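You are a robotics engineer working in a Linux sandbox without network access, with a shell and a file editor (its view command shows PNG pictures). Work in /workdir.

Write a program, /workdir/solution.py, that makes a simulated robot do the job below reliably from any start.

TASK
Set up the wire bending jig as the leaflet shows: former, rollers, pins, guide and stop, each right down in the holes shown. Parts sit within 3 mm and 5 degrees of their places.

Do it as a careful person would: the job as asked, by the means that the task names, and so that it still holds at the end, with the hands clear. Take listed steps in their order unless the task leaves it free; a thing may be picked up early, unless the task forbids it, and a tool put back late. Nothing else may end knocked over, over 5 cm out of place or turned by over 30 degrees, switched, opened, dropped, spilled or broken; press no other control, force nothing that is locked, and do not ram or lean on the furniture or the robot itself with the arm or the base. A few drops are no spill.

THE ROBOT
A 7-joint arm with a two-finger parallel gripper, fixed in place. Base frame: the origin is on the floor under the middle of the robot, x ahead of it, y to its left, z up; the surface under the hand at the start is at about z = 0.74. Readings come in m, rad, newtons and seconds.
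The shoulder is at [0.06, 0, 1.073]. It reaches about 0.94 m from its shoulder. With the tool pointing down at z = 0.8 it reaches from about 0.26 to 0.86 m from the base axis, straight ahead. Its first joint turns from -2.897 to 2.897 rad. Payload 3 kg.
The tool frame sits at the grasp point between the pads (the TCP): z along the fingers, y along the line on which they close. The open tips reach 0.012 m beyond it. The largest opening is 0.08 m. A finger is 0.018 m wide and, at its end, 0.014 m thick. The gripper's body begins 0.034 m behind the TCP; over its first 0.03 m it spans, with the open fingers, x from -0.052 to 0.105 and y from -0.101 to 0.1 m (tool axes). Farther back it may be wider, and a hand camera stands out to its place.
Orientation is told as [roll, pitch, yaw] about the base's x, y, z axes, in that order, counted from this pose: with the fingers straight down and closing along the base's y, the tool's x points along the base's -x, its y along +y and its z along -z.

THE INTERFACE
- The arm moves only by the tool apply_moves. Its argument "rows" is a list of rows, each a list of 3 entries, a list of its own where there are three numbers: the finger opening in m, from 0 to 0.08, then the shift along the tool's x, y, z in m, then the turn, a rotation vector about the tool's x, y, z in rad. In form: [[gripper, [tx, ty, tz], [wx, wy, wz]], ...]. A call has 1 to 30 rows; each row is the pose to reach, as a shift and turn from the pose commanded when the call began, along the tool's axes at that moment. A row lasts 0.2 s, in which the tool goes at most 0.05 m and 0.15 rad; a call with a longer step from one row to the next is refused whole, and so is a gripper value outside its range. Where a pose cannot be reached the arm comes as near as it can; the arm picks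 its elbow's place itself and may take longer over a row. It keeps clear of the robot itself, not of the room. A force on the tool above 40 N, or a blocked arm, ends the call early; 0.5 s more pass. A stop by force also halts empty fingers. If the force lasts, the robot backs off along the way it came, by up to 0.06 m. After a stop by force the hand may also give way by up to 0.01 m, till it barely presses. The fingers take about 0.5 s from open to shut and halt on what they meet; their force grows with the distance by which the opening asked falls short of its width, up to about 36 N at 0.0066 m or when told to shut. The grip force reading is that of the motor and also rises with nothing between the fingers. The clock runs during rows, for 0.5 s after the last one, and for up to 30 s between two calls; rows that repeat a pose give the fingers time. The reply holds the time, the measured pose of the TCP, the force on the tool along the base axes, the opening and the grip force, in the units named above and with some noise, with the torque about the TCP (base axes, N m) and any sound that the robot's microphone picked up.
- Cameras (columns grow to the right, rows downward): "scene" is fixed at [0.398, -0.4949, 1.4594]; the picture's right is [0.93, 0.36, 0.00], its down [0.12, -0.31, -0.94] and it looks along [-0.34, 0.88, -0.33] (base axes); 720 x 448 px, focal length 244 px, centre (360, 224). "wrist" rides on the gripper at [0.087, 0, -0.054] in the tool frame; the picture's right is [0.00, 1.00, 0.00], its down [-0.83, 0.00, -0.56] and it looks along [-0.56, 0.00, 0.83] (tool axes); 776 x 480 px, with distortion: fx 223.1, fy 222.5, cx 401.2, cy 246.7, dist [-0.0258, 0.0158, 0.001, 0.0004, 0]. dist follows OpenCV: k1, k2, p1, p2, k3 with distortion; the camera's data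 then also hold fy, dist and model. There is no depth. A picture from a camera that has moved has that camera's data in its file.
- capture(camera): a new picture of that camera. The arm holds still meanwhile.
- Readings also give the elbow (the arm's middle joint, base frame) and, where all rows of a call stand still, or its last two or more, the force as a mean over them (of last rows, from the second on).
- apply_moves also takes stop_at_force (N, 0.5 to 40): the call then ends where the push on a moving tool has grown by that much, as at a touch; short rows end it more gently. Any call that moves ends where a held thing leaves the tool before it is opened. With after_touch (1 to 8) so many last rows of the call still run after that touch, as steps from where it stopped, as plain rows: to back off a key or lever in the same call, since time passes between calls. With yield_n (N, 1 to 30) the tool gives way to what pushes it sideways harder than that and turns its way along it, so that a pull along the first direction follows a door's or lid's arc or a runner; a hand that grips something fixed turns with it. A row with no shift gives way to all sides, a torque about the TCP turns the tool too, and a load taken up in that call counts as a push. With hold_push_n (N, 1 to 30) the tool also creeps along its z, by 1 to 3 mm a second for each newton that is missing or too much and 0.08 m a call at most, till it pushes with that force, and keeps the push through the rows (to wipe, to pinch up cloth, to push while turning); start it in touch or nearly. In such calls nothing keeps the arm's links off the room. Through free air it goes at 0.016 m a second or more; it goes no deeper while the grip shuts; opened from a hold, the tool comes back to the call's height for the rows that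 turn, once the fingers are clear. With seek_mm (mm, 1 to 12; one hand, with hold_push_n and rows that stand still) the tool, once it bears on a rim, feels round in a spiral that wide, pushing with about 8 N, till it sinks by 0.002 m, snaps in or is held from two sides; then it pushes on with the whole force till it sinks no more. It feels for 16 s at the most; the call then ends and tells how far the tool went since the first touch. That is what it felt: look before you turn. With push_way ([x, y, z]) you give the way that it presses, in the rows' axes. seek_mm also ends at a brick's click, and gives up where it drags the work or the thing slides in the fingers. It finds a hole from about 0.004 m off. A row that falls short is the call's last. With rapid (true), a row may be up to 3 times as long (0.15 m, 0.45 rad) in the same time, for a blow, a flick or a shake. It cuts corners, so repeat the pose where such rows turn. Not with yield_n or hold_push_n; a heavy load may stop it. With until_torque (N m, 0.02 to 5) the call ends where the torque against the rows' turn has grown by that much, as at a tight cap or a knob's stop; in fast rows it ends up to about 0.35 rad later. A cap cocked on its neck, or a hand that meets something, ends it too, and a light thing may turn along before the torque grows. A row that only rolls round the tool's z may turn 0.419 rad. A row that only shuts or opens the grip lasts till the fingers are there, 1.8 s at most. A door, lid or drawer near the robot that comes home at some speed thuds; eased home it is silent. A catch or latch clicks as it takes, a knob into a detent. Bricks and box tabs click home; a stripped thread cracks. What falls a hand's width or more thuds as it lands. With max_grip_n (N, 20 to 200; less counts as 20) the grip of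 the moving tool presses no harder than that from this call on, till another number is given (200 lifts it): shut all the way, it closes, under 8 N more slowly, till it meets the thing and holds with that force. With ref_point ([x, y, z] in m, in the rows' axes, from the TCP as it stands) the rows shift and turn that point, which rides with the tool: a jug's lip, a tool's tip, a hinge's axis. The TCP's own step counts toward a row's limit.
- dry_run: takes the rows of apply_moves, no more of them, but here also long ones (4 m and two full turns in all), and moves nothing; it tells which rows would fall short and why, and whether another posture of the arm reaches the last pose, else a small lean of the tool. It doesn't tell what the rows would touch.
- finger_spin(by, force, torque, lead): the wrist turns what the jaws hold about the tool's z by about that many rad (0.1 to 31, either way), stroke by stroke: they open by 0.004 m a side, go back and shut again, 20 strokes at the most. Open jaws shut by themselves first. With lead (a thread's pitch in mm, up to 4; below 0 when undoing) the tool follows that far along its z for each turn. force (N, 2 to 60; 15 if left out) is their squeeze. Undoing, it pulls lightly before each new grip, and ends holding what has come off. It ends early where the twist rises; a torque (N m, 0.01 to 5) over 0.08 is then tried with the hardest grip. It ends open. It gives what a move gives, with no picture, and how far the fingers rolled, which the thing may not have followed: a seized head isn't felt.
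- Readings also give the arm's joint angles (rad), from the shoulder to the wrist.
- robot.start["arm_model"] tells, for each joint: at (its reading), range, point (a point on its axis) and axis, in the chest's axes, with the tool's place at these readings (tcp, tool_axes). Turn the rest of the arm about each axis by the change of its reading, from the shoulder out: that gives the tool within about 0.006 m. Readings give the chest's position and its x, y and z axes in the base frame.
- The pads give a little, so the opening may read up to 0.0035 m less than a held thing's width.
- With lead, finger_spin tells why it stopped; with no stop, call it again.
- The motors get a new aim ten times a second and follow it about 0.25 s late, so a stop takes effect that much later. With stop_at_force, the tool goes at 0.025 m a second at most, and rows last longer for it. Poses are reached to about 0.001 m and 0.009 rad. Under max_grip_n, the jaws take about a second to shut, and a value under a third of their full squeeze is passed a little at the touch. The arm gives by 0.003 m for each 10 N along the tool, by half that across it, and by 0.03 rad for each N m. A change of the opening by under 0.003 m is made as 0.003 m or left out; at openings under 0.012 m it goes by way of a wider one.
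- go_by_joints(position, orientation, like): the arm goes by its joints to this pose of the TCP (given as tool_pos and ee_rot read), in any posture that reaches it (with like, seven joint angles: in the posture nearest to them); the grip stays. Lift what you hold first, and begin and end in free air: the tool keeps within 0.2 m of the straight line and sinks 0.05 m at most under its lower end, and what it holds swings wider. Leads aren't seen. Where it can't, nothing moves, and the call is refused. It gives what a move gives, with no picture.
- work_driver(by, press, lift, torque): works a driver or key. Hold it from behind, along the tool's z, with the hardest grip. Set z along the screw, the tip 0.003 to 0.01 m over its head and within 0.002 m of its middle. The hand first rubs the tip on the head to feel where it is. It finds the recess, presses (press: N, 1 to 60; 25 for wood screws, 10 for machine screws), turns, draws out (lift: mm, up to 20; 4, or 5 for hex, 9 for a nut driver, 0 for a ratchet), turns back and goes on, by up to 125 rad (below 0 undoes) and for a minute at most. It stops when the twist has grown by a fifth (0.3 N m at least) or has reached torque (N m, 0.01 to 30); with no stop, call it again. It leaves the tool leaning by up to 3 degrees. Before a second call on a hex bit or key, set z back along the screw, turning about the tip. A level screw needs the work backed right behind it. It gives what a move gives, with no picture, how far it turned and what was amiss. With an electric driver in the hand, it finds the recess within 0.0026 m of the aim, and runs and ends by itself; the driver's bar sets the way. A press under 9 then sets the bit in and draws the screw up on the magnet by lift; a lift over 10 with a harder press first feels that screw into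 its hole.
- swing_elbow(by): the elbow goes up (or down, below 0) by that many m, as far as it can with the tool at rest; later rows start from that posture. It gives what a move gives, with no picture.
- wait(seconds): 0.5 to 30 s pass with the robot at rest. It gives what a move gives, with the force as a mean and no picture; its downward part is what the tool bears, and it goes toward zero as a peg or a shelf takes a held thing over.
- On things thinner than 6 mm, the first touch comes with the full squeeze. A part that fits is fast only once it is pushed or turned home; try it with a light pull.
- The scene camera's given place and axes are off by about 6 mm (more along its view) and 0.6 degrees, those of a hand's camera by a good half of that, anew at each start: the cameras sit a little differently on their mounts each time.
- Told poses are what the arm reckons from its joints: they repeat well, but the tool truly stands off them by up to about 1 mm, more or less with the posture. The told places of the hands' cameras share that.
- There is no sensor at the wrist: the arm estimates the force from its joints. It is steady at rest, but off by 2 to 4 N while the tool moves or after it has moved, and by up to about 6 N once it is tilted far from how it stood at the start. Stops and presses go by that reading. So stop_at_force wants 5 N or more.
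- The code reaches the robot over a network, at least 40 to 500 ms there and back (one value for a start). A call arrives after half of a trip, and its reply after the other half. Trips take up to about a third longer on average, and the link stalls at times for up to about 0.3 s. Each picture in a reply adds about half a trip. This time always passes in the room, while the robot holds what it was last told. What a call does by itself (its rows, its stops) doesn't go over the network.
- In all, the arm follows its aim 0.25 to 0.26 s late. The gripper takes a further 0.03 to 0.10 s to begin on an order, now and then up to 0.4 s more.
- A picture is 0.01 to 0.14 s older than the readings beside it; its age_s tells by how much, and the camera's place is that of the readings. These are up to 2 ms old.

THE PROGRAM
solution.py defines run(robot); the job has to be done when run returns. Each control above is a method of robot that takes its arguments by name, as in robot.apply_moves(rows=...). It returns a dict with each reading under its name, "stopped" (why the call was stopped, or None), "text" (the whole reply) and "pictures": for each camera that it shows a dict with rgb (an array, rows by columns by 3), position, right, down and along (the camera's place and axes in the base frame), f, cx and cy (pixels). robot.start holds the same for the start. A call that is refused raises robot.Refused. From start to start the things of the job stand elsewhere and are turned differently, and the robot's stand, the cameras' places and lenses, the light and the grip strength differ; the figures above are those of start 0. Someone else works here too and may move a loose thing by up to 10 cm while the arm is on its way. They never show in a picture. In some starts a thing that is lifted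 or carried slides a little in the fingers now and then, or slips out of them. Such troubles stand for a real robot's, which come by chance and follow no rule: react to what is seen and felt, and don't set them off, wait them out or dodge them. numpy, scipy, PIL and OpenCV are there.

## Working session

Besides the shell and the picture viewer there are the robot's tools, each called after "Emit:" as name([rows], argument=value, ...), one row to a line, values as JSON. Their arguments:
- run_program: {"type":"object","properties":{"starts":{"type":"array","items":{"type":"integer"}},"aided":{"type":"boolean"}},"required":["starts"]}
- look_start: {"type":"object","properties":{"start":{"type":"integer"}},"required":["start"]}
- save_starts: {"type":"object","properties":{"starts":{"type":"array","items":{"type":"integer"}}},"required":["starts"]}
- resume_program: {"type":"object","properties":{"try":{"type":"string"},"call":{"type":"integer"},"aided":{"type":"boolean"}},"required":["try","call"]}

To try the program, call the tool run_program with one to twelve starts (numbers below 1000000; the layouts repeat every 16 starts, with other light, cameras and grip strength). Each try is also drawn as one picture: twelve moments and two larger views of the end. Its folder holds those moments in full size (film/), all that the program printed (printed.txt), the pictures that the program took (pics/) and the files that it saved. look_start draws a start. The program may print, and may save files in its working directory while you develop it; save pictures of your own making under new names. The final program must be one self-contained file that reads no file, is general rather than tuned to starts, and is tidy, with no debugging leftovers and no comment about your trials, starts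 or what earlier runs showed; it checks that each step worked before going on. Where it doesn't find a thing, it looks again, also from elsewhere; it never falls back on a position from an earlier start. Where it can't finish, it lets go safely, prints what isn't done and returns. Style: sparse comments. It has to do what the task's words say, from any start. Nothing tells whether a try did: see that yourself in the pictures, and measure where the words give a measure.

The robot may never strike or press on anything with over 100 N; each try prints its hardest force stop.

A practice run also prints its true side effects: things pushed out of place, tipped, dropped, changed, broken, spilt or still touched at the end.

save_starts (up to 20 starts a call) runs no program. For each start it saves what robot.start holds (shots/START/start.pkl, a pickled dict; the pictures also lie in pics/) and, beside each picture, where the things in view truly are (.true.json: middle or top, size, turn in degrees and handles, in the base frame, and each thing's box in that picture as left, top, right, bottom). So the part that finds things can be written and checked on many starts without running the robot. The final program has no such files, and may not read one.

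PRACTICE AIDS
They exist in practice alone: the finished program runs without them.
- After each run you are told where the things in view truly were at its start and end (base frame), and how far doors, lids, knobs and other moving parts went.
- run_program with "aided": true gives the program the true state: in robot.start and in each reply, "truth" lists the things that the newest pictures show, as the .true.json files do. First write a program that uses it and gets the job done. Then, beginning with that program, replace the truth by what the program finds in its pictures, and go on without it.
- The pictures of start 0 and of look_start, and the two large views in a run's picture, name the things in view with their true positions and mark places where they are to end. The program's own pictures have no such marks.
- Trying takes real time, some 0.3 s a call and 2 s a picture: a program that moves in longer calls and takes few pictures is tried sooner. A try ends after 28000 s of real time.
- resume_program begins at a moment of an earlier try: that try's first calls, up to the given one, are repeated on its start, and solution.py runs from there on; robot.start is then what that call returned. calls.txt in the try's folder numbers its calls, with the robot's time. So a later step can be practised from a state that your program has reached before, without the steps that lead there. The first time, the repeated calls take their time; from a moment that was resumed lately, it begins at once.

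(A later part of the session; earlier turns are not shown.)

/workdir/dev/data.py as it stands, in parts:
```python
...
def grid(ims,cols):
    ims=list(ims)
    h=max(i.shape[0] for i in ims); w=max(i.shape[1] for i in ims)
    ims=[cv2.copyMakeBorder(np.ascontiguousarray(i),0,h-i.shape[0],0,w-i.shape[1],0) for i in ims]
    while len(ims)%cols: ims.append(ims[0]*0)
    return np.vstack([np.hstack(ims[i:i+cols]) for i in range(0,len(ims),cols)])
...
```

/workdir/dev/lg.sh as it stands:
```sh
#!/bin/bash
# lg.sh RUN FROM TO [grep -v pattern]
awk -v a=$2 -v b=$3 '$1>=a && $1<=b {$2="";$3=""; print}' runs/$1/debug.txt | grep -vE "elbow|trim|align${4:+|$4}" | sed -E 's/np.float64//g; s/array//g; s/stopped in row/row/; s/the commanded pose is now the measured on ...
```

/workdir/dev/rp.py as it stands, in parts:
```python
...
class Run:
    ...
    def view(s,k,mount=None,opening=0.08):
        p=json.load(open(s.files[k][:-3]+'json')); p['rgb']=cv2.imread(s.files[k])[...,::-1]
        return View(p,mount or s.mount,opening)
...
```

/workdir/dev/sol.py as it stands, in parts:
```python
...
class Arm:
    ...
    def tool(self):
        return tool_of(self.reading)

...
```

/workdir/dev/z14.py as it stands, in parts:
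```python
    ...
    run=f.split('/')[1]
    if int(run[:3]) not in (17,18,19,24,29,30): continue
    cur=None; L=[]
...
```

Emit:
run_program(starts=[99,100,101,102,103,104,105,106,107,108,109,110])

```text
start 99: the program ran to its end; ended at 767 s after 422 calls; force stops 0; side effects: none; picture: runs/033_start99/film.png
truly, at the start (base frame, m): bow former middle [0.685, 0.36, 0.768], turned -90.0 degrees; brass roller middle [0.777, 0.197, 0.755], turned -79.0 degrees; brass roller middle [0.599, 0.294, 0.764], turned -82.0 degrees; bending pin middle [0.621, 0.151, 0.764], turned 40.0 degrees; bending pin middle [0.674, 0.1, 0.764], turned 122.0 degrees; wire guide middle [0.61, 0.355, 0.765], turned -90.0 degrees; stop block middle [0.886, 0.332, 0.761], turned -28.0 degrees; feeder cone middle [0.545, -0.285, 0.757], turned -90.0 degrees; mesh tube middle [0.655, -0.285, 0.795], turned -90.0 degrees
truly, at the end (base frame, m): bow former middle [0.625, -0.021, 0.77], turned -90.0 degrees; brass roller middle [0.575, -0.063, 0.77], turned -21.0 degrees; brass roller middle [0.675, -0.063, 0.77], turned -136.0 degrees; bending pin middle [0.6, -0.113, 0.77], turned 172.0 degrees; bending pin middle [0.65, -0.113, 0.77], turned 110.0 degrees; wire guide middle [0.663, -0.163, 0.767], turned 180.0 degrees; stop block middle [0.588, -0.188, 0.767], turned -180.0 degrees; feeder cone middle [0.545, -0.285, 0.757], turned -90.0 degrees; mesh tube middle [0.655, -0.285, 0.795], turned -90.0 degrees
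Looking again: stopped in row 14: the held thing left the tool; the commanded pose is
Looking again: stopped in row 15: the held thing left the tool; the commanded pose is
The jig is set up.

start 100: the program ran to its end; ended at 482 s after 265 calls; force stops 0; side effects: none; picture: runs/033_start100/film.png
truly, at the start (base frame, m): bow former middle [0.785, 0.36, 0.768], turned -90.0 degrees; brass roller middle [0.847, 0.249, 0.764], turned 86.0 degrees; brass roller middle [0.766, 0.296, 0.761], turned -21.0 degrees; bending pin middle [0.673, 0.299, 0.758], turned 33.0 degrees; bending pin middle [0.665, 0.208, 0.768], turned -90.0 degrees; wire guide middle [0.718, 0.426, 0.761], turned 152.0 degrees; stop block middle [0.511, 0.257, 0.761], turned -154.0 degrees
truly, at the end (base frame, m): bow former middle [0.725, -0.021, 0.77], turned -90.0 degrees; brass roller middle [0.775, -0.063, 0.77], turned 75.0 degrees; brass roller middle [0.675, -0.063, 0.77], turned -44.0 degrees; bending pin middle [0.7, -0.113, 0.77], turned 135.0 degrees; bending pin middle [0.75, -0.113, 0.77], turned -131.0 degrees; wire guide middle [0.762, -0.163, 0.767], turned 0.0 degrees; stop block middle [0.688, -0.188, 0.767], turned 0.0 degrees; feeder cone middle [0.645, -0.285, 0.757], turned -90.0 degrees; mesh tube middle [0.755, -0.285, 0.795], turned -90.0 degrees
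The jig is set up.

start 101: the program ran to its end; ended at 1186 s after 686 calls; force stops 0; side effects: none; picture: runs/033_start101/film.png
truly, at the start (base frame, m): bow former middle [0.775, 0.323, 0.763], turned 139.0 degrees; brass roller middle [0.796, 0.124, 0.764], turned -157.0 degrees; brass roller middle [0.658, 0.042, 0.755], turned -11.0 degrees; bending pin middle [0.566, 0.004, 0.764], turned 85.0 degrees; bending pin middle [0.615, 0.108, 0.768], turned -90.0 degrees; wire guide middle [0.654, 0.319, 0.763], turned -77.0 degrees; stop block middle [0.493, -0.068, 0.761], turned 142.0 degrees; wing nut middle [0.445, 0.601, 0.937], turned -90.0 degrees; scrap tray middle [0.56, 0.455, 0.752], turned -90.0 degrees; door rail middle [0.445, 0.69, 0.916], turned -90.0 degrees; rusty mesh middle [0.445, 0.69, 0.84], turned -90.0 degrees; hutch door frame middle [0.436, 0.69, 0.841], turned -90.0 degrees
truly, at the end (base frame, m): bow former middle [0.675, -0.121, 0.77], turned -90.0 degrees; brass roller middle [0.725, -0.163, 0.77], turned -177.0 degrees; brass roller middle [0.625, -0.163, 0.77], turned -147.0 degrees; bending pin middle [0.7, -0.213, 0.77], turned 77.0 degrees; bending pin middle [0.65, -0.213, 0.77], turned -115.0 degrees; wire guide middle [0.713, -0.263, 0.767], turned 180.0 degrees; stop block middle [0.637, -0.288, 0.767], turned 0.0 degrees; feeder cone middle [0.595, -0.385, 0.757], turned -90.0 degrees; mesh tube middle [0.705, -0.385, 0.795], turned -90.0 degrees
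Looking again: stopped in row 9: the held thing left the tool; the commanded pose is 
Looking again: stopped in row 11: the held thing left the tool; the commanded pose is
Looking again: stopped in row 10: the held thing left the tool; the commanded pose is
Looking again: stopped in row 8: the held thing left the tool; the commanded pose is 
Looking again: stopped in row 7: the held thing left the tool; the commanded pose is 
Looking again: stopped in row 7: the held thing left the tool; the commanded pose is 
Looking again: stopped in row 11: the held thing left the tool; the commanded pose is
The jig is set up.

start 102: the program ran to its end; ended at 743 s after 371 calls; force stops 0; side effects: none; picture: runs/033_start102/film.png
truly, at the start (base frame, m): bow former middle [0.685, 0.36, 0.768], turned -90.0 degrees; brass roller middle [0.7, 0.167, 0.764], turned -33.0 degrees; brass roller middle [0.667, 0.296, 0.76], turned 124.0 degrees; bending pin middle [0.542, 0.299, 0.758], turned -168.0 degrees; bending pin middle [0.381, 0.188, 0.764], turned -64.0 degrees; wire guide middle [0.643, 0.43, 0.761], turned -45.0 degrees; stop block middle [0.758, 0.26, 0.761], turned 61.0 degrees; feeder cone middle [0.545, -0.285, 0.757], turned -90.0 degrees; mesh tube middle [0.655, -0.285, 0.795], turned -90.0 degrees
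truly, at the end (base frame, m): bow former middle [0.625, -0.021, 0.77], turned -90.0 degrees; brass roller middle [0.675, -0.063, 0.77], turned -58.0 degrees; brass roller middle [0.575, -0.063, 0.77], turned 152.0 degrees; bending pin middle [0.6, -0.113, 0.77], turned -74.0 degrees; bending pin middle [0.65, -0.113, 0.77], turned 157.0 degrees; wire guide middle [0.663, -0.163, 0.767], turned -180.0 degrees; stop block middle [0.588, -0.188, 0.767], turned 0.0 degrees; feeder cone middle [0.545, -0.285, 0.757], turned -90.0 degrees; mesh tube middle [0.655, -0.285, 0.795], turned -90.0 degrees
Looking again: stopped in row 13: the held thing left the tool; the commanded pose is
Looking again: stopped in row 9: the held thing left the tool; the commanded pose is 
The jig is set up.

start 103: the program ran to its end; ended at 592 s after 275 calls; force stops 0; side effects: none; picture: runs/033_start103/film.png
truly, at the start (base frame, m): bow former middle [0.685, 0.41, 0.768], turned -90.0 degrees; brass roller middle [0.7, 0.286, 0.768], turned -90.0 degrees; brass roller middle [0.661, 0.343, 0.763], turned 52.0 degrees; bending pin middle [0.409, 0.362, 0.764], turned -119.0 degrees; bending pin middle [0.603, 0.23, 0.764], turned -19.0 degrees; wire guide middle [0.622, 0.479, 0.761], turned -146.0 degrees; stop block middle [0.734, 0.52, 0.761], turned 112.0 degrees
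truly, at the end (base frame, m): bow former middle [0.625, 0.029, 0.77], turned -89.0 degrees; brass roller middle [0.675, -0.013, 0.77], turned -129.0 degrees; brass roller middle [0.575, -0.013, 0.77], turned -34.0 degrees; bending pin middle [0.6, -0.063, 0.77], turned -159.0 degrees; bending pin middle [0.65, -0.063, 0.77], turned -50.0 degrees; wire guide middle [0.663, -0.113, 0.767], turned 0.0 degrees; stop block middle [0.587, -0.138, 0.767], turned 0.0 degrees; feeder cone middle [0.545, -0.235, 0.757], turned -90.0 degrees; mesh tube middle [0.655, -0.235, 0.795], turned -90.0 degrees
The jig is set up.

start 104: the program ran to its end; ended at 814 s after 344 calls; force stops 0; side effects: none; picture: runs/033_start104/film.png
truly, at the start (base frame, m): bow former middle [0.685, 0.26, 0.768], turned -90.0 degrees; brass roller middle [0.722, 0.011, 0.764], turned -130.0 degrees; brass roller middle [0.635, 0.136, 0.768], turned -90.0 degrees; bending pin middle [0.41, 0.139, 0.764], turned -114.0 degrees; bending pin middle [0.581, 0.052, 0.764], turned -175.0 degrees; wire guide middle [0.61, 0.255, 0.765], turned -90.0 degrees; stop block middle [0.876, 0.225, 0.761], turned 31.0 degrees; feeder cone middle [0.545, -0.385, 0.757], turned -90.0 degrees; mesh tube middle [0.655, -0.385, 0.795], turned -90.0 degrees
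truly, at the end (base frame, m): bow former middle [0.625, -0.121, 0.77], turned -90.0 degrees; brass roller middle [0.675, -0.163, 0.77], turned -149.0 degrees; brass roller middle [0.575, -0.163, 0.77], turned -86.0 degrees; bending pin middle [0.6, -0.213, 0.77], turned -168.0 degrees; bending pin middle [0.65, -0.213, 0.77], turned 109.0 degrees; wire guide middle [0.663, -0.263, 0.767], turned 180.0 degrees; stop block middle [0.587, -0.288, 0.767], turned 0.0 degrees; feeder cone middle [0.545, -0.385, 0.757], turned -90.0 degrees; mesh tube middle [0.655, -0.385, 0.795], turned -90.0 degrees
Looking again: stopped in row 8: the held thing left the tool; the commanded pose is 
The jig is set up.

start 105: the program ran to its end; ended at 558 s after 301 calls; force stops 0; side effects: none; picture: runs/033_start105/film.png
truly, at the start (base frame, m): bow former middle [0.735, 0.31, 0.768], turned -90.0 degrees; brass roller middle [0.701, 0.074, 0.764], turned -113.0 degrees; brass roller middle [0.645, 0.245, 0.763], turned -172.0 degrees; bending pin middle [0.573, 0.241, 0.764], turned -6.0 degrees; bending pin middle [0.501, -0.02, 0.764], turned 101.0 degrees; wire guide middle [0.66, 0.305, 0.765], turned -90.0 degrees; stop block middle [0.533, 0.177, 0.75], turned 67.0 degrees; wing nut middle [0.445, 0.651, 0.937], turned -90.0 degrees; scrap tray middle [0.56, 0.505, 0.752], turned -90.0 degrees; door rail middle [0.445, 0.74, 0.916], turned -90.0 degrees; rusty mesh middle [0.445, 0.74, 0.84], turned -90.0 degrees; hutch door frame middle [0.436, 0.74, 0.841], turned -90.0 degrees
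truly, at the end (base frame, m): bow former middle [0.675, -0.071, 0.77], turned -90.0 degrees; brass roller middle [0.725, -0.113, 0.77], turned -132.0 degrees; brass roller middle [0.625, -0.113, 0.77], turned 117.0 degrees; bending pin middle [0.65, -0.163, 0.77], turned -45.0 degrees; bending pin middle [0.7, -0.163, 0.77], turned 85.0 degrees; wire guide middle [0.713, -0.213, 0.767], turned 180.0 degrees; stop block middle [0.638, -0.238, 0.767], turned 0.0 degrees; feeder cone middle [0.595, -0.335, 0.757], turned -90.0 degrees; mesh tube middle [0.705, -0.335, 0.795], turned -90.0 degrees
The jig is set up.

start 106: the program ran to its end; ended at 648 s after 344 calls; force stops 0; side effects: none; picture: runs/033_start106/film.png
truly, at the start (base frame, m): bow former middle [0.735, 0.41, 0.768], turned -90.0 degrees; brass roller middle [0.75, 0.286, 0.768], turned -90.0 degrees; brass roller middle [0.662, 0.196, 0.755], turned -171.0 degrees; bending pin middle [0.535, 0.383, 0.747], turned -89.0 degrees; bending pin middle [0.528, 0.24, 0.764], turned -118.0 degrees; wire guide middle [0.66, 0.405, 0.765], turned -90.0 degrees; stop block middle [0.808, 0.275, 0.761], turned 48.0 degrees; feeder cone middle [0.595, -0.235, 0.757], turned -90.0 degrees; mesh tube middle [0.705, -0.235, 0.795], turned -90.0 degrees
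truly, at the end (base frame, m): bow former middle [0.675, 0.029, 0.77], turned -90.0 degrees; brass roller middle [0.725, -0.013, 0.77], turned -120.0 degrees; brass roller middle [0.625, -0.013, 0.77], turned 33.0 degrees; bending pin middle [0.65, -0.063, 0.77], turned 64.0 degrees; bending pin middle [0.7, -0.063, 0.77], turned -144.0 degrees; wire guide middle [0.712, -0.113, 0.767], turned -180.0 degrees; stop block middle [0.637, -0.138, 0.767], turned 0.0 degrees; feeder cone middle [0.595, -0.235, 0.757], turned -90.0 degrees; mesh tube middle [0.705, -0.235, 0.795], turned -90.0 degrees
The jig is set up.

start 107: the program ran to its end; ended at 760 s after 354 calls; force stops 0; side effects: none; picture: runs/033_start107/film.png
truly, at the start (base frame, m): bow former middle [0.747, 0.196, 0.765], turned 161.0 degrees; brass roller middle [0.74, 0.058, 0.764], turned 127.0 degrees; brass roller middle [0.596, 0.059, 0.764], turned -142.0 degrees; bending pin middle [0.565, 0.158, 0.768], turned -90.0 degrees; bending pin middle [0.47, -0.047, 0.764], turned 75.0 degrees; wire guide middle [0.636, 0.195, 0.757], turned -180.0 degrees; stop block middle [0.481, 0.107, 0.75], turned -91.0 degrees; feeder cone middle [0.545, -0.385, 0.757], turned -90.0 degrees; mesh tube middle [0.655, -0.385, 0.795], turned -90.0 degrees
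truly, at the end (base frame, m): bow former middle [0.625, -0.121, 0.77], turned -90.0 degrees; brass roller middle [0.675, -0.163, 0.77], turned 112.0 degrees; brass roller middle [0.575, -0.163, 0.77], turned -152.0 degrees; bending pin middle [0.6, -0.213, 0.77], turned -118.0 degrees; bending pin middle [0.65, -0.213, 0.77], turned 73.0 degrees; wire guide middle [0.662, -0.263, 0.767], turned 0.0 degrees; stop block middle [0.587, -0.288, 0.767], turned 180.0 degrees; feeder cone middle [0.545, -0.385, 0.757], turned -90.0 degrees; mesh tube middle [0.655, -0.385, 0.795], turned -90.0 degrees
Looking again: the roller is not where it was
The jig is set up.

start 108: the program ran to its end; ended at 835 s after 455 calls; force stops 0; side effects: none; picture: runs/033_start108/film.png
truly, at the start (base frame, m): bow former middle [0.712, 0.372, 0.764], turned 55.0 degrees; brass roller middle [0.693, 0.192, 0.76], turned -38.0 degrees; brass roller middle [0.628, 0.195, 0.763], turned -127.0 degrees; bending pin middle [0.469, 0.207, 0.764], turned 33.0 degrees; bending pin middle [0.434, 0.091, 0.764], turned -46.0 degrees; wire guide middle [0.61, 0.255, 0.765], turned -90.0 degrees; stop block middle [0.561, 0.198, 0.765], turned -35.0 degrees
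truly, at the end (base frame, m): bow former middle [0.625, -0.121, 0.77], turned -91.0 degrees; brass roller middle [0.675, -0.163, 0.77], turned 176.0 degrees; brass roller middle [0.575, -0.163, 0.77], turned -33.0 degrees; bending pin middle [0.6, -0.213, 0.77], turned -4.0 degrees; bending pin middle [0.65, -0.213, 0.77], turned -78.0 degrees; wire guide middle [0.662, -0.263, 0.767], turned 180.0 degrees; stop block middle [0.587, -0.288, 0.767], turned 180.0 degrees; feeder cone middle [0.545, -0.385, 0.757], turned -90.0 degrees; mesh tube middle [0.655, -0.385, 0.795], turned -90.0 degrees
Looking again: the roller does not go into its holes
Looking again: stopped in row 5: the held thing left the tool; the commanded pose is 
The jig is set up.

start 109: the program ran to its end; ended at 607 s after 309 calls; force stops 0; side effects: none; picture: runs/033_start109/film.png
truly, at the start (base frame, m): bow former middle [0.735, 0.36, 0.768], turned -90.0 degrees; brass roller middle [0.732, 0.162, 0.764], turned -143.0 degrees; brass roller middle [0.601, 0.075, 0.764], turned 145.0 degrees; bending pin middle [0.437, 0.165, 0.764], turned 3.0 degrees; bending pin middle [0.488, 0.189, 0.764], turned -46.0 degrees; wire guide middle [0.649, 0.293, 0.757], turned 0.0 degrees; stop block middle [0.421, 0.373, 0.761], turned -126.0 degrees; scrap tray middle [0.56, 0.555, 0.752], turned -90.0 degrees; wing nut middle [0.445, 0.701, 0.937], turned -90.0 degrees
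truly, at the end (base frame, m): bow former middle [0.675, -0.021, 0.77], turned -89.0 degrees; brass roller middle [0.625, -0.063, 0.77], turned 175.0 degrees; brass roller middle [0.725, -0.063, 0.77], turned 167.0 degrees; bending pin middle [0.65, -0.113, 0.77], turned -41.0 degrees; bending pin middle [0.7, -0.113, 0.77], turned -75.0 degrees; wire guide middle [0.712, -0.163, 0.767], turned 0.0 degrees; stop block middle [0.637, -0.188, 0.767], turned -180.0 degrees; feeder cone middle [0.595, -0.285, 0.757], turned -90.0 degrees; mesh tube middle [0.705, -0.285, 0.795], turned -90.0 degrees
Looking again: the roller is not where it was
The jig is set up.

start 110: the program ran to its end; ended at 511 s after 280 calls; force stops 0; side effects: none; picture: runs/033_start110/film.png
truly, at the start (base frame, m): bow former middle [0.735, 0.36, 0.768], turned -90.0 degrees; brass roller middle [0.75, 0.236, 0.768], turned -90.0 degrees; brass roller middle [0.647, 0.153, 0.755], turned 173.0 degrees; bending pin middle [0.474, 0.189, 0.764], turned -167.0 degrees; bending pin middle [0.571, 0.101, 0.764], turned -22.0 degrees; wire guide middle [0.66, 0.355, 0.765], turned -90.0 degrees; stop block middle [0.627, 0.105, 0.761], turned -84.0 degrees; feeder cone middle [0.595, -0.285, 0.757], turned -90.0 degrees; mesh tube middle [0.705, -0.285, 0.795], turned -90.0 degrees
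truly, at the end (base frame, m): bow former middle [0.675, -0.021, 0.77], turned -90.0 degrees; brass roller middle [0.725, -0.063, 0.77], turned -127.0 degrees; brass roller middle [0.625, -0.063, 0.77], turned -18.0 degrees; bending pin middle [0.65, -0.113, 0.77], turned 151.0 degrees; bending pin middle [0.7, -0.113, 0.77], turned -34.0 degrees; wire guide middle [0.713, -0.163, 0.767], turned 180.0 degrees; stop block middle [0.638, -0.188, 0.767], turned 180.0 degrees; feeder cone middle [0.595, -0.285, 0.757], turned -90.0 degrees; mesh tube middle [0.705, -0.285, 0.795], turned -90.0 degrees
The jig is set up.
```

```bash
cd /workdir && sed -i 's/(17,18,19,24,29,30)/(33,)/' dev/z14.py && python dev/z14.py | head -8; echo; W=190 dev/lg.sh 033_start108 100 420 "sight|lag"; echo; W=170 dev/lg.sh 033_start109 100 330 "sight|lag"
```

```text
033_start101 F R! R R R! r P P G! G G! g! g G! G S! S
033_start102 F R R! r P! p P G S
033_start104 F R R P P! P G s S
033_start108 F R R r R! r R P P G S
033_start99 F R R r P P! P! p G s S
('former', "0, 24, 12.6, 'round', 21.6", 'down') [7, 0]
('guide', "0, 18, 0, 'x', 43.4, 0.05", 'down') [10, 2]
('guide', "0, 18, 0, 'x', 43.4, 0.05", 'lean') [2, 1]

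109.8 hand score 2.54 fit 0.96 [-0.034 0.076 0.265] [0.001 0. 0.01 ] width 21.1
116.3 off ((0.007449996109507475), (0.0035048264205950978)) row 17: the force on the tool
116.3 insert former row 17: the force o [0.008 0.346 -0.548] [1.2, -1.6, -2.5]
119.6 sits former agree 0.74 fit 0.96 [-0.299 -0.18 -1.216] tilt 0.1
140.6 examine roller fit 0.93 (([691.975, 199.313, 752.293]), 'tilt 40.6')
140.6 PLAN roller picks cost 0.50 (0, 25, 14.4, 'round', 15.7, 0.1) z [-0.005 0.098 -0.995] goal [0.675 -0.163 0.76 ] tilt 0 True z [-0.553 0.151 -0.819]
145.5 last look agree 0.81 fit 0.96 [0.126 0.079 0.033]
150.9 closed None width 15.5/15.7 29.1 [0.2, -0.1, -1.5] [-0.15 0.354 0.756]
153.4 hand score 2.53 fit 0.94 [0.052 -0.024 0.69 ] [0. 0. 0.] width 15.5
160.8 hand score 2.11 fit 0.95 [-0.87 0.001 1.431] [-0. 0. 0.] width 15.2
165.3 off ((0.019184779399930813), (0.0061778620186431)) row 9: the force on the tool
165.3 insert roller row 9: the force on [0.565 0.39 11.962] [-0.3, -0.1, 2.4]
184.0 off ((0.0036674241641784454), (0.007311683779141874)) None
184.0 SEEK [0.765 3.39 9.862] [0.7, -0.4, 6.8] None
187.5 off ((0.003498571136907163), (0.0019999999999999866)) None
187.5 hand score 1.95 fit 0.84 [0.569 -0.003 -0.819] [-0. -0. -0.] width 15.2
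187.5 RETRY the roller does not go into its holes
198.3 laid [-0.611 -0.794 -1.653] [-0.4, 0.5, 2.8]
223.8 survey [('guide', [0.609, 0.255, 0.772], 0), ('stop', [0.561, 0.198, 0.773], 0), ('roller', [0.628, 0.198, 0.768], 23), ('roller', [0.452, -0.076, 0.752], 110), ('pin', [0.468, 0.206, 
247.7 examine roller fit 0.88 (([437.199, -80.722, 759.566]), 'tilt 110.6')
247.7 PLAN roller picks cost 9.61 (0, 10, 0, 'round', 30.6, 0) z [-0.337 -0.101 -0.936] goal [0.408 -0.291 0.755] tilt 90 False z [0. 0. -1.]
261.4 last look agree 0.84 fit 0.93 [-0.508 -0.261 -0.035]
267.1 closed None width 29.7/30.6 29.5 [-2.3, 0.3, -0.3] [-0.116 0.093 -0.301]
269.6 hand score 2.00 fit 0.90 [-0.633 0.024 1.665] [-0. -0. -0.] width 29.7
278.8 off ((0.0026322179754728367), (0.008793175662351257)) row 19: the force on the tool
278.8 laid [1.298 -1.062 -0.971] [-1.0, -1.1, 0.0]
302.6 examine roller fit 0.93 (([411.344, -291.355, 755.336]), 'tilt 90.0')
302.6 PLAN roller picks cost 2.54 (0, 25, 14.4, 'round', 15.7, 0.1) z [-0.051 0.546 -0.837] goal [0.675 -0.163 0.76 ] tilt 0 True z [-0.228 -0.835 -0.5 ]
308.9 last look agree 0.63 fit 0.94 [0.14 0.321 0.108]
314.5 closed None width 15.2/15.7 29.1 [0.2, -0.7, 2.9] [0.47 0.629 -0.79 ]
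317.1 hand score 2.30 fit 0.93 [-0.077 0.002 -0.102] [-0. 0. -0.] width 15.2
327.9 hand score 2.51 fit 0.90 [-2.208 -0.002 1.212] [-0. 0. 0.] width 15.2
332.7 hand score 2.76 fit 0.92 [-1.293 -0.012 0.766] [0. -0. 0.] width 15.2
337.7 hand score 2.83 fit 0.92 [-0.271 -0.014 0.178] [0. -0. 0.] width 15.2
345.7 off ((0.0025908430033236437), (0.00883425119370279)) None
345.7 insert roller [0.485 0.618 -5.32 ] [-6.3, 1.2, 2.4]
349.4 sits roller agree 0.45 fit 0.79 [-0.119 0.004 1.759] tilt 0.1
370.0 examine roller fit 0.97 (([627.646, 190.632, 753.162]), 'tilt 27.5')
370.0 PLAN roller picks cost 0.41 (0, 25, 14.4, 'round', 15.7, 0.1) z [-0.003 -0.301 -0.953] goal [0.575 -0.162 0.76 ] tilt 0 True z [0.151 0.086 -0.985]
381.1 last look agree 0.92 fit 0.96 [-0.015 -0.327 -0.006]
386.7 closed None width 15.5/15.7 28.7 [0.9, -1.3, -1.2] [0.421 -0.45 0.158]
389.2 hand score 2.51 fit 0.93 [0.196 -0.056 -0.63 ] [-0. -0. -0.] width 15.5
390.9 off ((0.12038953484259335), (0.37703023448172235)) row 5: the held thing left th
390.9 RETRY row 5: the held thing left the tool; 
416.8 survey [('guide', [0.609, 0.255, 0.772], 0), ('stop', [0.56, 0.198, 0.773], 0), ('roller', [0.569, 0.147, 0.77], 117), ('pin', [0.468, 0.206, 0.77], 0), ('pin', [0.432, 0.091, 0.77], 0

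106.2 closed None width 21.1/21.6 39.0 [-0.7, 1.1, 2.0] [-0.641 -0.187 0.045]
109.0 hand score 2.63 fit 0.97 [0.003 0.02 0.351] [-0. 0. -0.001] width 21.1
118.6 hand score 2.56 fit 0.96 [-0.05 0.06 0.099] [0. 0.001 -0.005] width 21.1
125.5 off ((0.008090036082247775), (0.0012985298640837241)) row 17: the force on the tool
125.5 insert former row 17: the force o [-0.262 0.179 -0.214] [-0.4, 0.1, -0.6]
129.3 sits former agree 0.69 fit 0.87 [-0.126 0.249 -0.418] tilt 0.1
151.3 examine roller fit 0.97 (([601.238, 75.503, 753.716]), 'tilt 0.0')
151.3 PLAN roller picks cost 0.13 (0, 25, 14.4, 'round', 15.7, 0.1) z [0. -0. -1.] goal [0.725 -0.063 0.761] tilt 0 True z [0. 0. -1.]
164.7 last look agree 0.92 fit 0.96 [-0.282 -0.249 0.003]
170.8 closed None width 15.4/15.7 39.2 [0.1, 0.0, 1.4] [0.137 -0.065 0.081]
173.5 hand score 2.91 fit 0.97 [0.006 0.119 -0.156] [0.001 -0. 0. ] width 15.4
181.5 hand score 2.82 fit 0.95 [-0.005 0.057 -0.001] [0. -0. 0.] width 15.4
188.4 off ((0.007318356961880184), (0.004665140508773692)) row 17: the force on the tool
188.4 insert roller row 17: the force o [0.217 -0.079 -0.476] [-0.8, 0.6, 3.0]
191.9 sits roller agree 0.80 fit 0.94 [-0.037 0.04 -0.623] tilt 0.0
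213.8 examine roller fit 0.97 (([732.189, 162.573, 753.797]), 'tilt 0.0')
213.8 PLAN roller picks cost 0.12 (0, 25, 14.4, 'round', 15.7, 0.1) z [0. -0. -1.] goal [0.625 -0.063 0.761] tilt 0 True z [0. 0. -1.]
223.9 last look agree 0.00 fit 0.00 [0. 0. 0.]
223.9 RETRY the roller is not where it was
240.1 off ((0.0025283388918483397), (0.005382934113164832)) None
256.8 survey [('guide', [0.65, 0.289, 0.763], 48), ('stop', [0.421, 0.373, 0.768], 0), ('roller', [0.742, 0.105, 0.755], 90), ('pin', [0.488, 0.189, 0.77], 0), ('pin', [0
277.2 examine roller fit 0.96 (([744.555, 87.917, 756.056]), 'tilt 90.0')
277.2 PLAN roller picks cost 3.28 (0, 25, 14.4, 'round', 15.7, 0.1) z [0.295 -0.298 -0.908] goal [0.625 -0.063 0.761] tilt 0 True z [0.667 0.662 -0.342]
285.7 last look agree 0.73 fit 0.93 [0.148 -0.164 0.075]
292.1 closed None width 14.9/15.7 38.7 [-0.5, 0.7, 0.1] [0.446 -0.036 0.243]
294.8 hand score 2.15 fit 0.92 [0.306 -0.008 0.835] [0. 0. 0.] width 14.9
306.0 hand score 2.43 fit 0.96 [-0.722 0.019 0.282] [-0. -0. -0.] width 14.9
313.0 off ((0.004696389348757286), (0.010007937072369686)) row 17: the force on the tool
313.0 insert roller row 17: the force o [-0.126 -0.818 -2.487] [-3.1, -1.1, 2.5]
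316.9 sits roller agree 0.54 fit 0.84 [0.037 0.014 0.799] tilt 0.0
```

```bash
cd /workdir && W=170 dev/lg.sh 033_start101 60 1200 "sight|lag|last look|off \(|sits"; echo;  W=170 dev/lg.sh 033_start107 100 330 "sight|lag|last look|off \(|sits"
```

```text
76.8 examine former fit 0.88 (([768.911, 320.982, 754.863]), 'tilt 27.0')
76.8 PLAN former picks cost 0.35 (0, 24, 12.6, 'round', 21.6, 0) z [0.044 0.031 -0.999] goal [0.675 -0.126 0.76 ] tilt 0 True z [-0.5 0.002 -0.866]
90.0 closed None width 21.5/21.6 19.6 [-0.1, 2.1, 0.3] [0.084 0.342 -0.563]
92.6 hand score 2.36 fit 0.84 [0.025 -0.109 0.081] [0.001 0. 0.013] width 21.5
101.9 hand score 1.94 fit 0.70 [0.044 -0.037 0.07 ] [0. -0. -0.004] width 21.5
108.3 insert former row 17: the force o [0.774 0.69 -0.446] [1.5, 0.5, -2.2]
128.4 examine roller fit 0.95 (([658.532, 52.286, 760.183]), 'tilt 110.8')
128.4 PLAN roller picks cost 5.23 (0, 7, None, 'round', 30.6, 0.3) z [0. 0.015 -1. ] goal [0.51 -0.21 0.755] tilt 90 False z [-0.296 0.171 -0.94 ]
145.4 closed None width 30.0/30.6 19.7 [-0.6, 1.0, 0.3] [0.227 0.708 -0.261]
148.0 hand score 2.90 fit 0.98 [0.004 0.101 -0.449] [0.001 -0. -0. ] width 30.0
153.2 RETRY row 9: the held thing left the tool; 
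200.6 examine roller fit 0.94 (([531.765, -160.337, 760.072]), 'tilt 110.7')
200.6 survey [('stop', [0.492, -0.07, 0.769], 0), ('pin', [0.615, 0.107, 0.775], 0), ('roller', [0.797, 0.122, 0.771], 0), ('guide', [0.654, 0.319, 0.77], 7), ('pin', [0.
216.3 examine roller fit 0.96 (([531.475, -160.358, 760.12 ]), 'tilt 109.9')
216.3 PLAN roller picks cost 9.75 (0, 7, None, 'round', 30.6, 0.3) z [-0.001 0. -1. ] goal [0.474 0.258 0.755] tilt 90 False z [-0.296 -0.171 -0.94 ]
233.1 closed None width 30.3/30.6 20.2 [-0.8, 0.7, 0.1] [0.159 -0.441 -0.2 ]
235.7 hand score 2.88 fit 0.97 [-0.009 0.12 -0.092] [0.001 -0.001 -0.001] width 30.3
249.3 laid [-0.097 0.259 1.323] [-0.6, 0.5, 1.3]
273.9 examine roller fit 0.97 (([796.263, 123.775, 753.419]), 'tilt 0.0')
273.9 PLAN roller picks cost 0.11 (0, 25, 14.4, 'round', 15.7, 0.1) z [0. -0. -1.] goal [0.725 -0.163 0.76 ] tilt 0 True z [0. 0. -1.]
289.2 closed None width 15.5/15.7 20.3 [-0.2, 0.0, 0.5] [0.324 -0.237 0.303]
291.7 hand score 2.76 fit 0.95 [0.02 0.086 -0.849] [0.001 0. 0. ] width 15.5
299.4 hand score 2.84 fit 0.95 [-0.036 0.034 0.005] [0. -0. 0.] width 15.5
305.7 insert roller row 17: the force o [0.245 -0.186 -0.361] [-0.3, 1.5, 1.0]
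330.9 examine roller fit 0.97 (([472.979, 258.932, 755.888]), 'tilt 90.0')
330.9 PLAN roller picks cost 2.61 (0, 25, 14.4, 'round', 15.7, 0.1) z [0.298 0.168 -0.94 ] goal [0.625 -0.163 0.76 ] tilt 0 True z [0.668 0.661 -0.342]
345.5 closed None width 15.5/15.7 19.7 [-0.6, -0.6, 0.5] [0.309 0.036 0.278]
348.1 hand score 2.42 fit 0.96 [0.163 0.002 0.485] [-0. -0. 0.] width 15.5
350.9 RETRY row 11: the held thing left the tool; 
378.7 survey [('stop', [0.492, -0.069, 0.769], 0), ('pin', [0.615, 0.107, 0.775], 0), ('roller', [0.401, 0.179, 0.763], 50), ('guide', [0.654, 0.319, 0.77], 7), ('pin', [
401.3 examine roller fit 0.96 (([396.498, 167.37 , 751.674]), 'tilt 49.3')
401.3 PLAN roller picks cost 0.54 (0, 25, 14.4, 'round', 15.7, 0.1) z [-0.186 -0.531 -0.826] goal [0.625 -0.163 0.76 ] tilt 0 True z [0.225 0.128 -0.966]
416.6 closed None width 15.5/15.7 20.3 [-0.7, 2.1, -0.4] [-0.241 -0.037 -0.487]
419.2 hand score 2.16 fit 0.93 [0.95 -0.023 -1.673] [-0. -0. 0.] width 15.5
428.3 hand score 2.57 fit 0.93 [-1.008 -0.019 -0.039] [-0. -0. 0.] width 15.5
434.5 insert roller row 16: the force o [-0.441 -0.558 -0.078] [-0.1, 0.5, 0.6]
455.6 examine pin fit 0.95 (([566.574, 4.215, 753.947]), 'tilt 0.0')
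455.6 PLAN pin picks cost 0.07 (0, 17, 0, 'round', 14.6, 0) z [-0. -0. -1.] goal [0.7 -0.213 0.76 ] tilt 0 True z [0. 0. -1.]
470.1 closed None width 14.4/14.6 19.7 [0.1, 1.8, -0.8] [-0.221 0.212 0.03 ]
472.7 hand score 2.32 fit 0.90 [0.004 0.02 -0.188] [-0. -0. 0.] width 14.4
481.2 hand score 2.93 fit 0.97 [0.025 0.026 -0.193] [-0. 0. 0.] width 14.4
487.4 insert pin row 16: the force o [0.341 -0.643 -0.132] [-0.4, 1.9, -0.4]
514.4 examine pin fit 0.98 (([615.081, 108.001, 758.241]), 'tilt 0.0')
514.4 PLAN pin picks cost 0.11 (0, 25, 0, 'round', 14.6, 0.1) z [0. 0. -1.] goal [0.65 -0.213 0.76 ] tilt 0 True z [0. 0. -1.]
529.8 closed None width 14.4/14.6 20.4 [-0.3, 2.4, -1.1] [-0.3 -0.126 -0.052]
532.4 hand score 2.85 fit 0.97 [0.022 -0.02 -0.372] [-0. 0. -0.] width 14.4
541.7 hand score 2.90 fit 0.98 [0.025 0.004 -0.063] [0. 0. 0.] width 14.4
547.9 insert pin row 16: the force o [0.354 -0.593 1.042] [0.0, 1.5, 1.4]
573.0 examine guide fit 0.96 (([653.584, 317.899, 756.18 ]), 'tilt 7.8')
573.0 PLAN guide picks cost 0.67 (0, 18, 0, 'x', 43.4, 0.05) z [-0.011 -0.135 -0.991] goal [0.712 -0.263 0.76 ] tilt 0 True z [0. 0. -1.]
587.6 closed None width 44.0/43.4 19.9 [0.6, 2.2, 0.1] [-0.53 0.148 -0.008]
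590.2 hand score 2.85 fit 0.97 [0.031 0.068 -0.533] [0. 0.001 -0.001] width 44.0
597.1 RETRY row 10: the held thing left the tool; 
623.3 survey [('stop', [0.493, -0.069, 0.768], 0), ('guide', [0.696, -0.013, 0.751], 90)]
644.1 examine guide fit 0.93 (([683.138, -4.693, 750.339]), 'tilt 90.0')
644.1 PLAN guide picks cost 9.97 (0, 18, 0, 'x', 43.4, 0.05) z [-0. 0. -1.] goal [0.455 -0.285 0.749] tilt 90 False z [-0. -0. -1.]
657.9 closed None width 44.0/43.4 19.9 [-0.2, 1.3, -0.5] [-0.491 -0.057 -0.317]
660.5 hand score 2.42 fit 0.92 [-0.063 0.037 -1.636] [0.001 -0. 0. ] width 44.0
671.9 laid [-0.137 -0.077 7.928] [-0.9, 0.8, -1.9]
672.9 laid [0.163 -0.077 7.728] [-0.2, 1.7, -0.8]
674.4 laid [0.263 -0.177 7.428] [-0.3, 0.6, -0.1]
690.7 examine guide fit 0.94 (([455.412, -285.108, 751.109]), 'tilt 90.0')
690.7 PLAN guide picks cost 7.79 (0, 24, 0, 'x', 43.4, 0.2) z [-0.209 0.368 -0.906] goal [0.459 0.249 0.753] tilt 0 False z [-0.785 -0.453 -0.423]
706.5 closed None width 44.0/43.4 20.0 [-0.1, 0.8, -1.3] [-0.91 -0.271 -0.091]
709.0 hand score 2.37 fit 0.88 [-0.029 0.002 -0.066] [-0. 0. 0.] width 44.0
711.2 RETRY row 8: the held thing left the tool; 
761.4 examine guide fit 0.96 (([404.402, -320.21 , 750.387]), 'tilt 90.0')
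761.4 survey [('stop', [0.492, -0.069, 0.769], 0), ('guide', [0.395, -0.331, 0.75], 90)]
777.8 examine guide fit 0.96 (([404.385, -320.364, 750.811]), 'tilt 90.0')
777.8 PLAN guide picks cost 7.14 (0, 18, 0, 'x', 43.4, 0.05) z [0.53 0.553 -0.643] goal [0.625 -0.225 0.76 ] tilt 0 True z [0.643 -0.003 -0.766]
795.7 closed None width 44.0/43.4 20.3 [0.9, -0.6, -1.1] [0.334 -0.619 0.063]
797.5 RETRY row 7: the held thing left the tool; 
849.6 examine guide fit 0.95 (([403.798, -322.157, 750.653]), 'tilt 90.0')
849.6 survey [('stop', [0.492, -0.07, 0.769], 0), ('guide', [0.394, -0.332, 0.751], 90)]
866.5 examine guide fit 0.96 (([403.648, -322.079, 750.981]), 'tilt 90.0')
866.5 PLAN guide picks cost 8.33 (0, 18, 0, 'x', 43.4, 0.05) z [0.542 0.541 -0.643] goal [0.625 -0.225 0.76 ] tilt 0 True z [0.643 -0.003 -0.766]
884.1 closed None width 44.0/43.4 20.0 [0.6, -0.9, -0.9] [0.334 -0.231 0.104]
886.7 hand score 2.25 fit 0.93 [3.597 0.025 -3.228] [0. -0. 0.] width 44.0
896.5 hand score 2.55 fit 0.97 [-4.448 -0.073 1.994] [0. 0. -0.] width 44.0
903.2 hand score 2.68 fit 0.97 [-0.015 -0.038 0.013] [0. 0. -0.] width 44.0
907.9 insert guide row 9: the force on [0.402 -0.425 13.328] [0.6, -0.3, 0.9]
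912.3 SEEK [-1.798 -0.425 -0.772] [-0.9, 1.4, 1.2] row 5: it sank and bears again, or is held from two sides; 
935.2 examine guide fit 0.99 (([624.918, -225.738, 760.521]), 'tilt 0.0')
935.2 PLAN guide picks cost 0.33 (0, 18, 0, 'x', 43.4, 0.05) z [0. -0. -1.] goal [0.712 -0.263 0.76 ] tilt 0 True z [0. 0. -1.]
949.5 closed None width 44.0/43.4 19.7 [0.1, 1.0, 0.7] [0.414 -0.074 -0.38 ]
951.1 RETRY row 7: the held thing left the tool; 
974.8 survey [('guide', [0.625, -0.226, 0.774], 0), ('stop', [0.492, -0.069, 0.769], 0)]
993.9 examine guide fit 0.99 (([624.888, -225.663, 760.722]), 'tilt 0.0')
993.9 PLAN guide picks cost 0.33 (0, 18, 0, 'x', 43.4, 0.05) z [0. 0. -1.] goal [0.712 -0.263 0.76 ] tilt 0 True z [0. 0. -1.]
1008.9 closed None width 44.0/43.4 19.5 [-0.3, 1.3, 0.7] [0.101 -0.333 0.392]
1011.5 hand score 2.73 fit 0.96 [-0.051 0.121 -0.129] [0. 0.001 -0. ] width 44.0
1018.8 hand score 2.77 fit 0.97 [-0.02 0.051 0.063] [0. 0.001 -0. ] width 44.0
1025.1 insert guide row 17: the force o [0.224 0.096 0.473] [0.3, 0.8, 1.5]
1044.9 examine stop fit 0.96 (([492.77 , -68.391, 754.448]), 'tilt 0.0')
1044.9 PLAN stop picks cost 0.37 (0, 18, 0, 'x', 43.4, 0.05) z [-0.106 -0.137 -0.985] goal [0.637 -0.288 0.76 ] tilt 0 True z [-0.001 -0.174 -0.985]
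1055.8 closed None width 44.0/43.4 20.4 [-0.8, 1.4, 1.0] [0.098 0.331 -0.072]
1058.4 hand score 2.86 fit 0.96 [0.127 -0.003 -1.398] [-0.001 0. 0. ] width 44.0
1061.0 RETRY row 11: the held thing left the tool; 
1085.5 survey [('stop', [0.555, -0.162, 0.769], 0)]
1108.0 examine stop fit 0.99 (([555.564, -161.952, 754.505]), 'tilt 0.0')
1108.0 PLAN stop picks cost 0.40 (0, 24, 0, 'x', 43.4, 0.2) z [0.032 0.081 -0.996] goal [0.637 -0.288 0.76 ] tilt 0 True z [-0. -0.087 -0.996]
1127.5 closed None width 44.0/43.4 20.0 [0.5, 0.4, 1.2] [-0.032 -0.413 -0.656]
1130.1 hand score 2.75 fit 0.94 [-0.213 -0.008 -1.053] [0. -0. 0.] width 44.0
1140.8 hand score 2.13 fit 0.78 [-0.051 0.006 -0.222] [0. 0. -0.] width 44.0
1147.0 insert stop row 16: the force o [-0.329 0.532 0.951] [0.8, 1.4, 0.3]

105.0 closed None width 21.4/21.6 31.7 [1.5, 1.0, 1.0] [0.32 0.019 0.392]
107.9 hand score 2.76 fit 0.96 [-0.115 -0.084 -0.045] [0. 0.001 0. ] width 21.4
120.8 hand score 2.71 fit 0.90 [-0.314 -0.071 0.391] [0. 0.001 0.001] width 21.4
128.4 insert former row 17: the force o [0.231 0.126 -0.392] [-0.6, -1.7, -0.8]
153.5 examine roller fit 0.96 (([740.613, 58.984, 753.266]), 'tilt 0.0')
153.5 PLAN roller picks cost 0.11 (0, 25, 14.4, 'round', 15.7, 0.1) z [0. 0. -1.] goal [0.676 -0.163 0.761] tilt 0 True z [0. 0. -1.]
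171.3 closed None width 15.4/15.7 32.0 [2.6, -0.9, -0.4] [-0.073 0.526 0.192]
174.2 hand score 2.64 fit 0.95 [0.021 -0.054 -0.377] [-0. 0. 0.] width 15.4
181.3 hand score 2.83 fit 0.95 [0.03 -0.069 -0.22 ] [-0. 0. 0.] width 15.4
188.8 insert roller row 16: the force o [0.286 -0.174 -0.808] [0.8, -0.6, 1.9]
216.1 examine roller fit 0.97 (([596.474, 59.605, 753.847]), 'tilt 0.0')
216.1 PLAN roller picks cost 0.12 (0, 25, 14.4, 'round', 15.7, 0.1) z [0. -0. -1.] goal [0.576 -0.162 0.761] tilt 0 True z [0. 0. -1.]
226.3 RETRY the roller is not where it was
260.4 survey [('stop', [0.474, 0.108, 0.75], 90), ('pin', [0.566, 0.159, 0.775], 0), ('guide', [0.636, 0.2, 0.764], 49), ('roller', [0.559, 0.026, 0.756], 90), ('pin', [0
284.8 examine roller fit 0.95 (([545.177, 14.115, 755.453]), 'tilt 90.0')
284.8 PLAN roller picks cost 2.04 (0, 25, 14.4, 'round', 15.7, 0.1) z [-0.254 -0.229 -0.94 ] goal [0.576 -0.162 0.761] tilt 0 True z [0.815 0.467 -0.342]
316.6 closed None width 15.4/15.7 32.1 [0.2, 0.7, -0.2] [0.058 -0.565 -0.241]
319.4 hand score 2.49 fit 0.97 [0.102 -0.002 0.293] [0. -0. 0.] width 15.4
```

```bash
cd /workdir && grep -H "not where it was" runs/0{17,18,19,24,29,32,33}_*/printed.txt | sed 's/printed.txt:Looking again://' ; cat > dev/z19.py <<'E'
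from rp import *
ims=[]
for name,a,b in (('033_start107',195,228),('033_start109',195,226)):
    R=Run(name)
    for k,t in enumerate(R.times):
        if a<=t<=b:
            v=R.view(k); print(name,t,v.tool[:3,3],v.tool[:3,2],v.tool[:3,0]); im=v.rgb[...,::-1].copy(); cv2.putText(im,'%s %.0f'%(name,t),(5,25),0,0.8,(0,255,255),2); ims.append(cv2.resize(im,None,fx=0.5,fy=0.5))
cv2.imwrite('v/a.png',grid(ims,4))
E
python dev/z19.py; awk '$2>214 && $2<228' runs/033_start107/calls.txt; awk '$2>211 && $2<226' runs/033_start109/calls.txt
```

```text
runs/017_start41/ the stop is not where it was
runs/017_start42/ the pin is not where it was
runs/017_start42/ the pin is not where it was
runs/019_start57/ the roller is not where it was
runs/024_start74/ the pin is not where it was
runs/029_start83/ the roller is not where it was
runs/032_start91/ the roller is not where it was
runs/032_start97/ the roller is not where it was
runs/033_start107/ the roller is not where it was
runs/033_start109/ the roller is not where it was
033_start107 199.9 [0.6185 0.0575 0.8492] [ 0.0003 -0.0005 -1.    ] [-0.998   0.0639 -0.0003]
033_start107 204.6 [0.5991 0.0369 0.8494] [ 0.0009  0.0038 -1.    ] [-0.1167  0.9932  0.0037]
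033_start107 216.5 [0.5939 0.0802 0.8496] [ 0.0013 -0.0013 -1.    ] [ 0.1078 -0.9942  0.0014]
033_start107 226.7 [0.5968 0.0598 0.8228] [-0.0016  0.0034 -1.    ] [-0.9916 -0.1296  0.0011]
033_start109 200.6 [0.736  0.1403 0.8501] [-0.0031 -0.0021 -1.    ] [-0.2363  0.9717 -0.0013]
033_start109 206.7 [0.7513 0.1701 0.8503] [-0.0026 -0.0038 -1.    ] [-0.9169 -0.399   0.0039]
033_start109 214.0 [0.7197 0.1802 0.8501] [ 0.0017 -0.0028 -1.    ] [ 0.5515 -0.8342  0.0032]
033_start109 224.2 [0.7314 0.1619 0.822 ] [-0.0027 -0.0009 -1.    ] [-0.9792 -0.2028  0.0028]
102 215.0 s apply_moves
103 216.1 s swing_elbow
104 216.5 s capture
105 220.8 s apply_moves
106 222.0 s swing_elbow
107 226.3 s apply_moves
108 226.7 s capture
108 212.6 s apply_moves
109 213.8 s swing_elbow
110 214.0 s capture
111 217.9 s apply_moves
112 221.0 s apply_moves
113 223.9 s apply_moves
114 224.2 s capture
```

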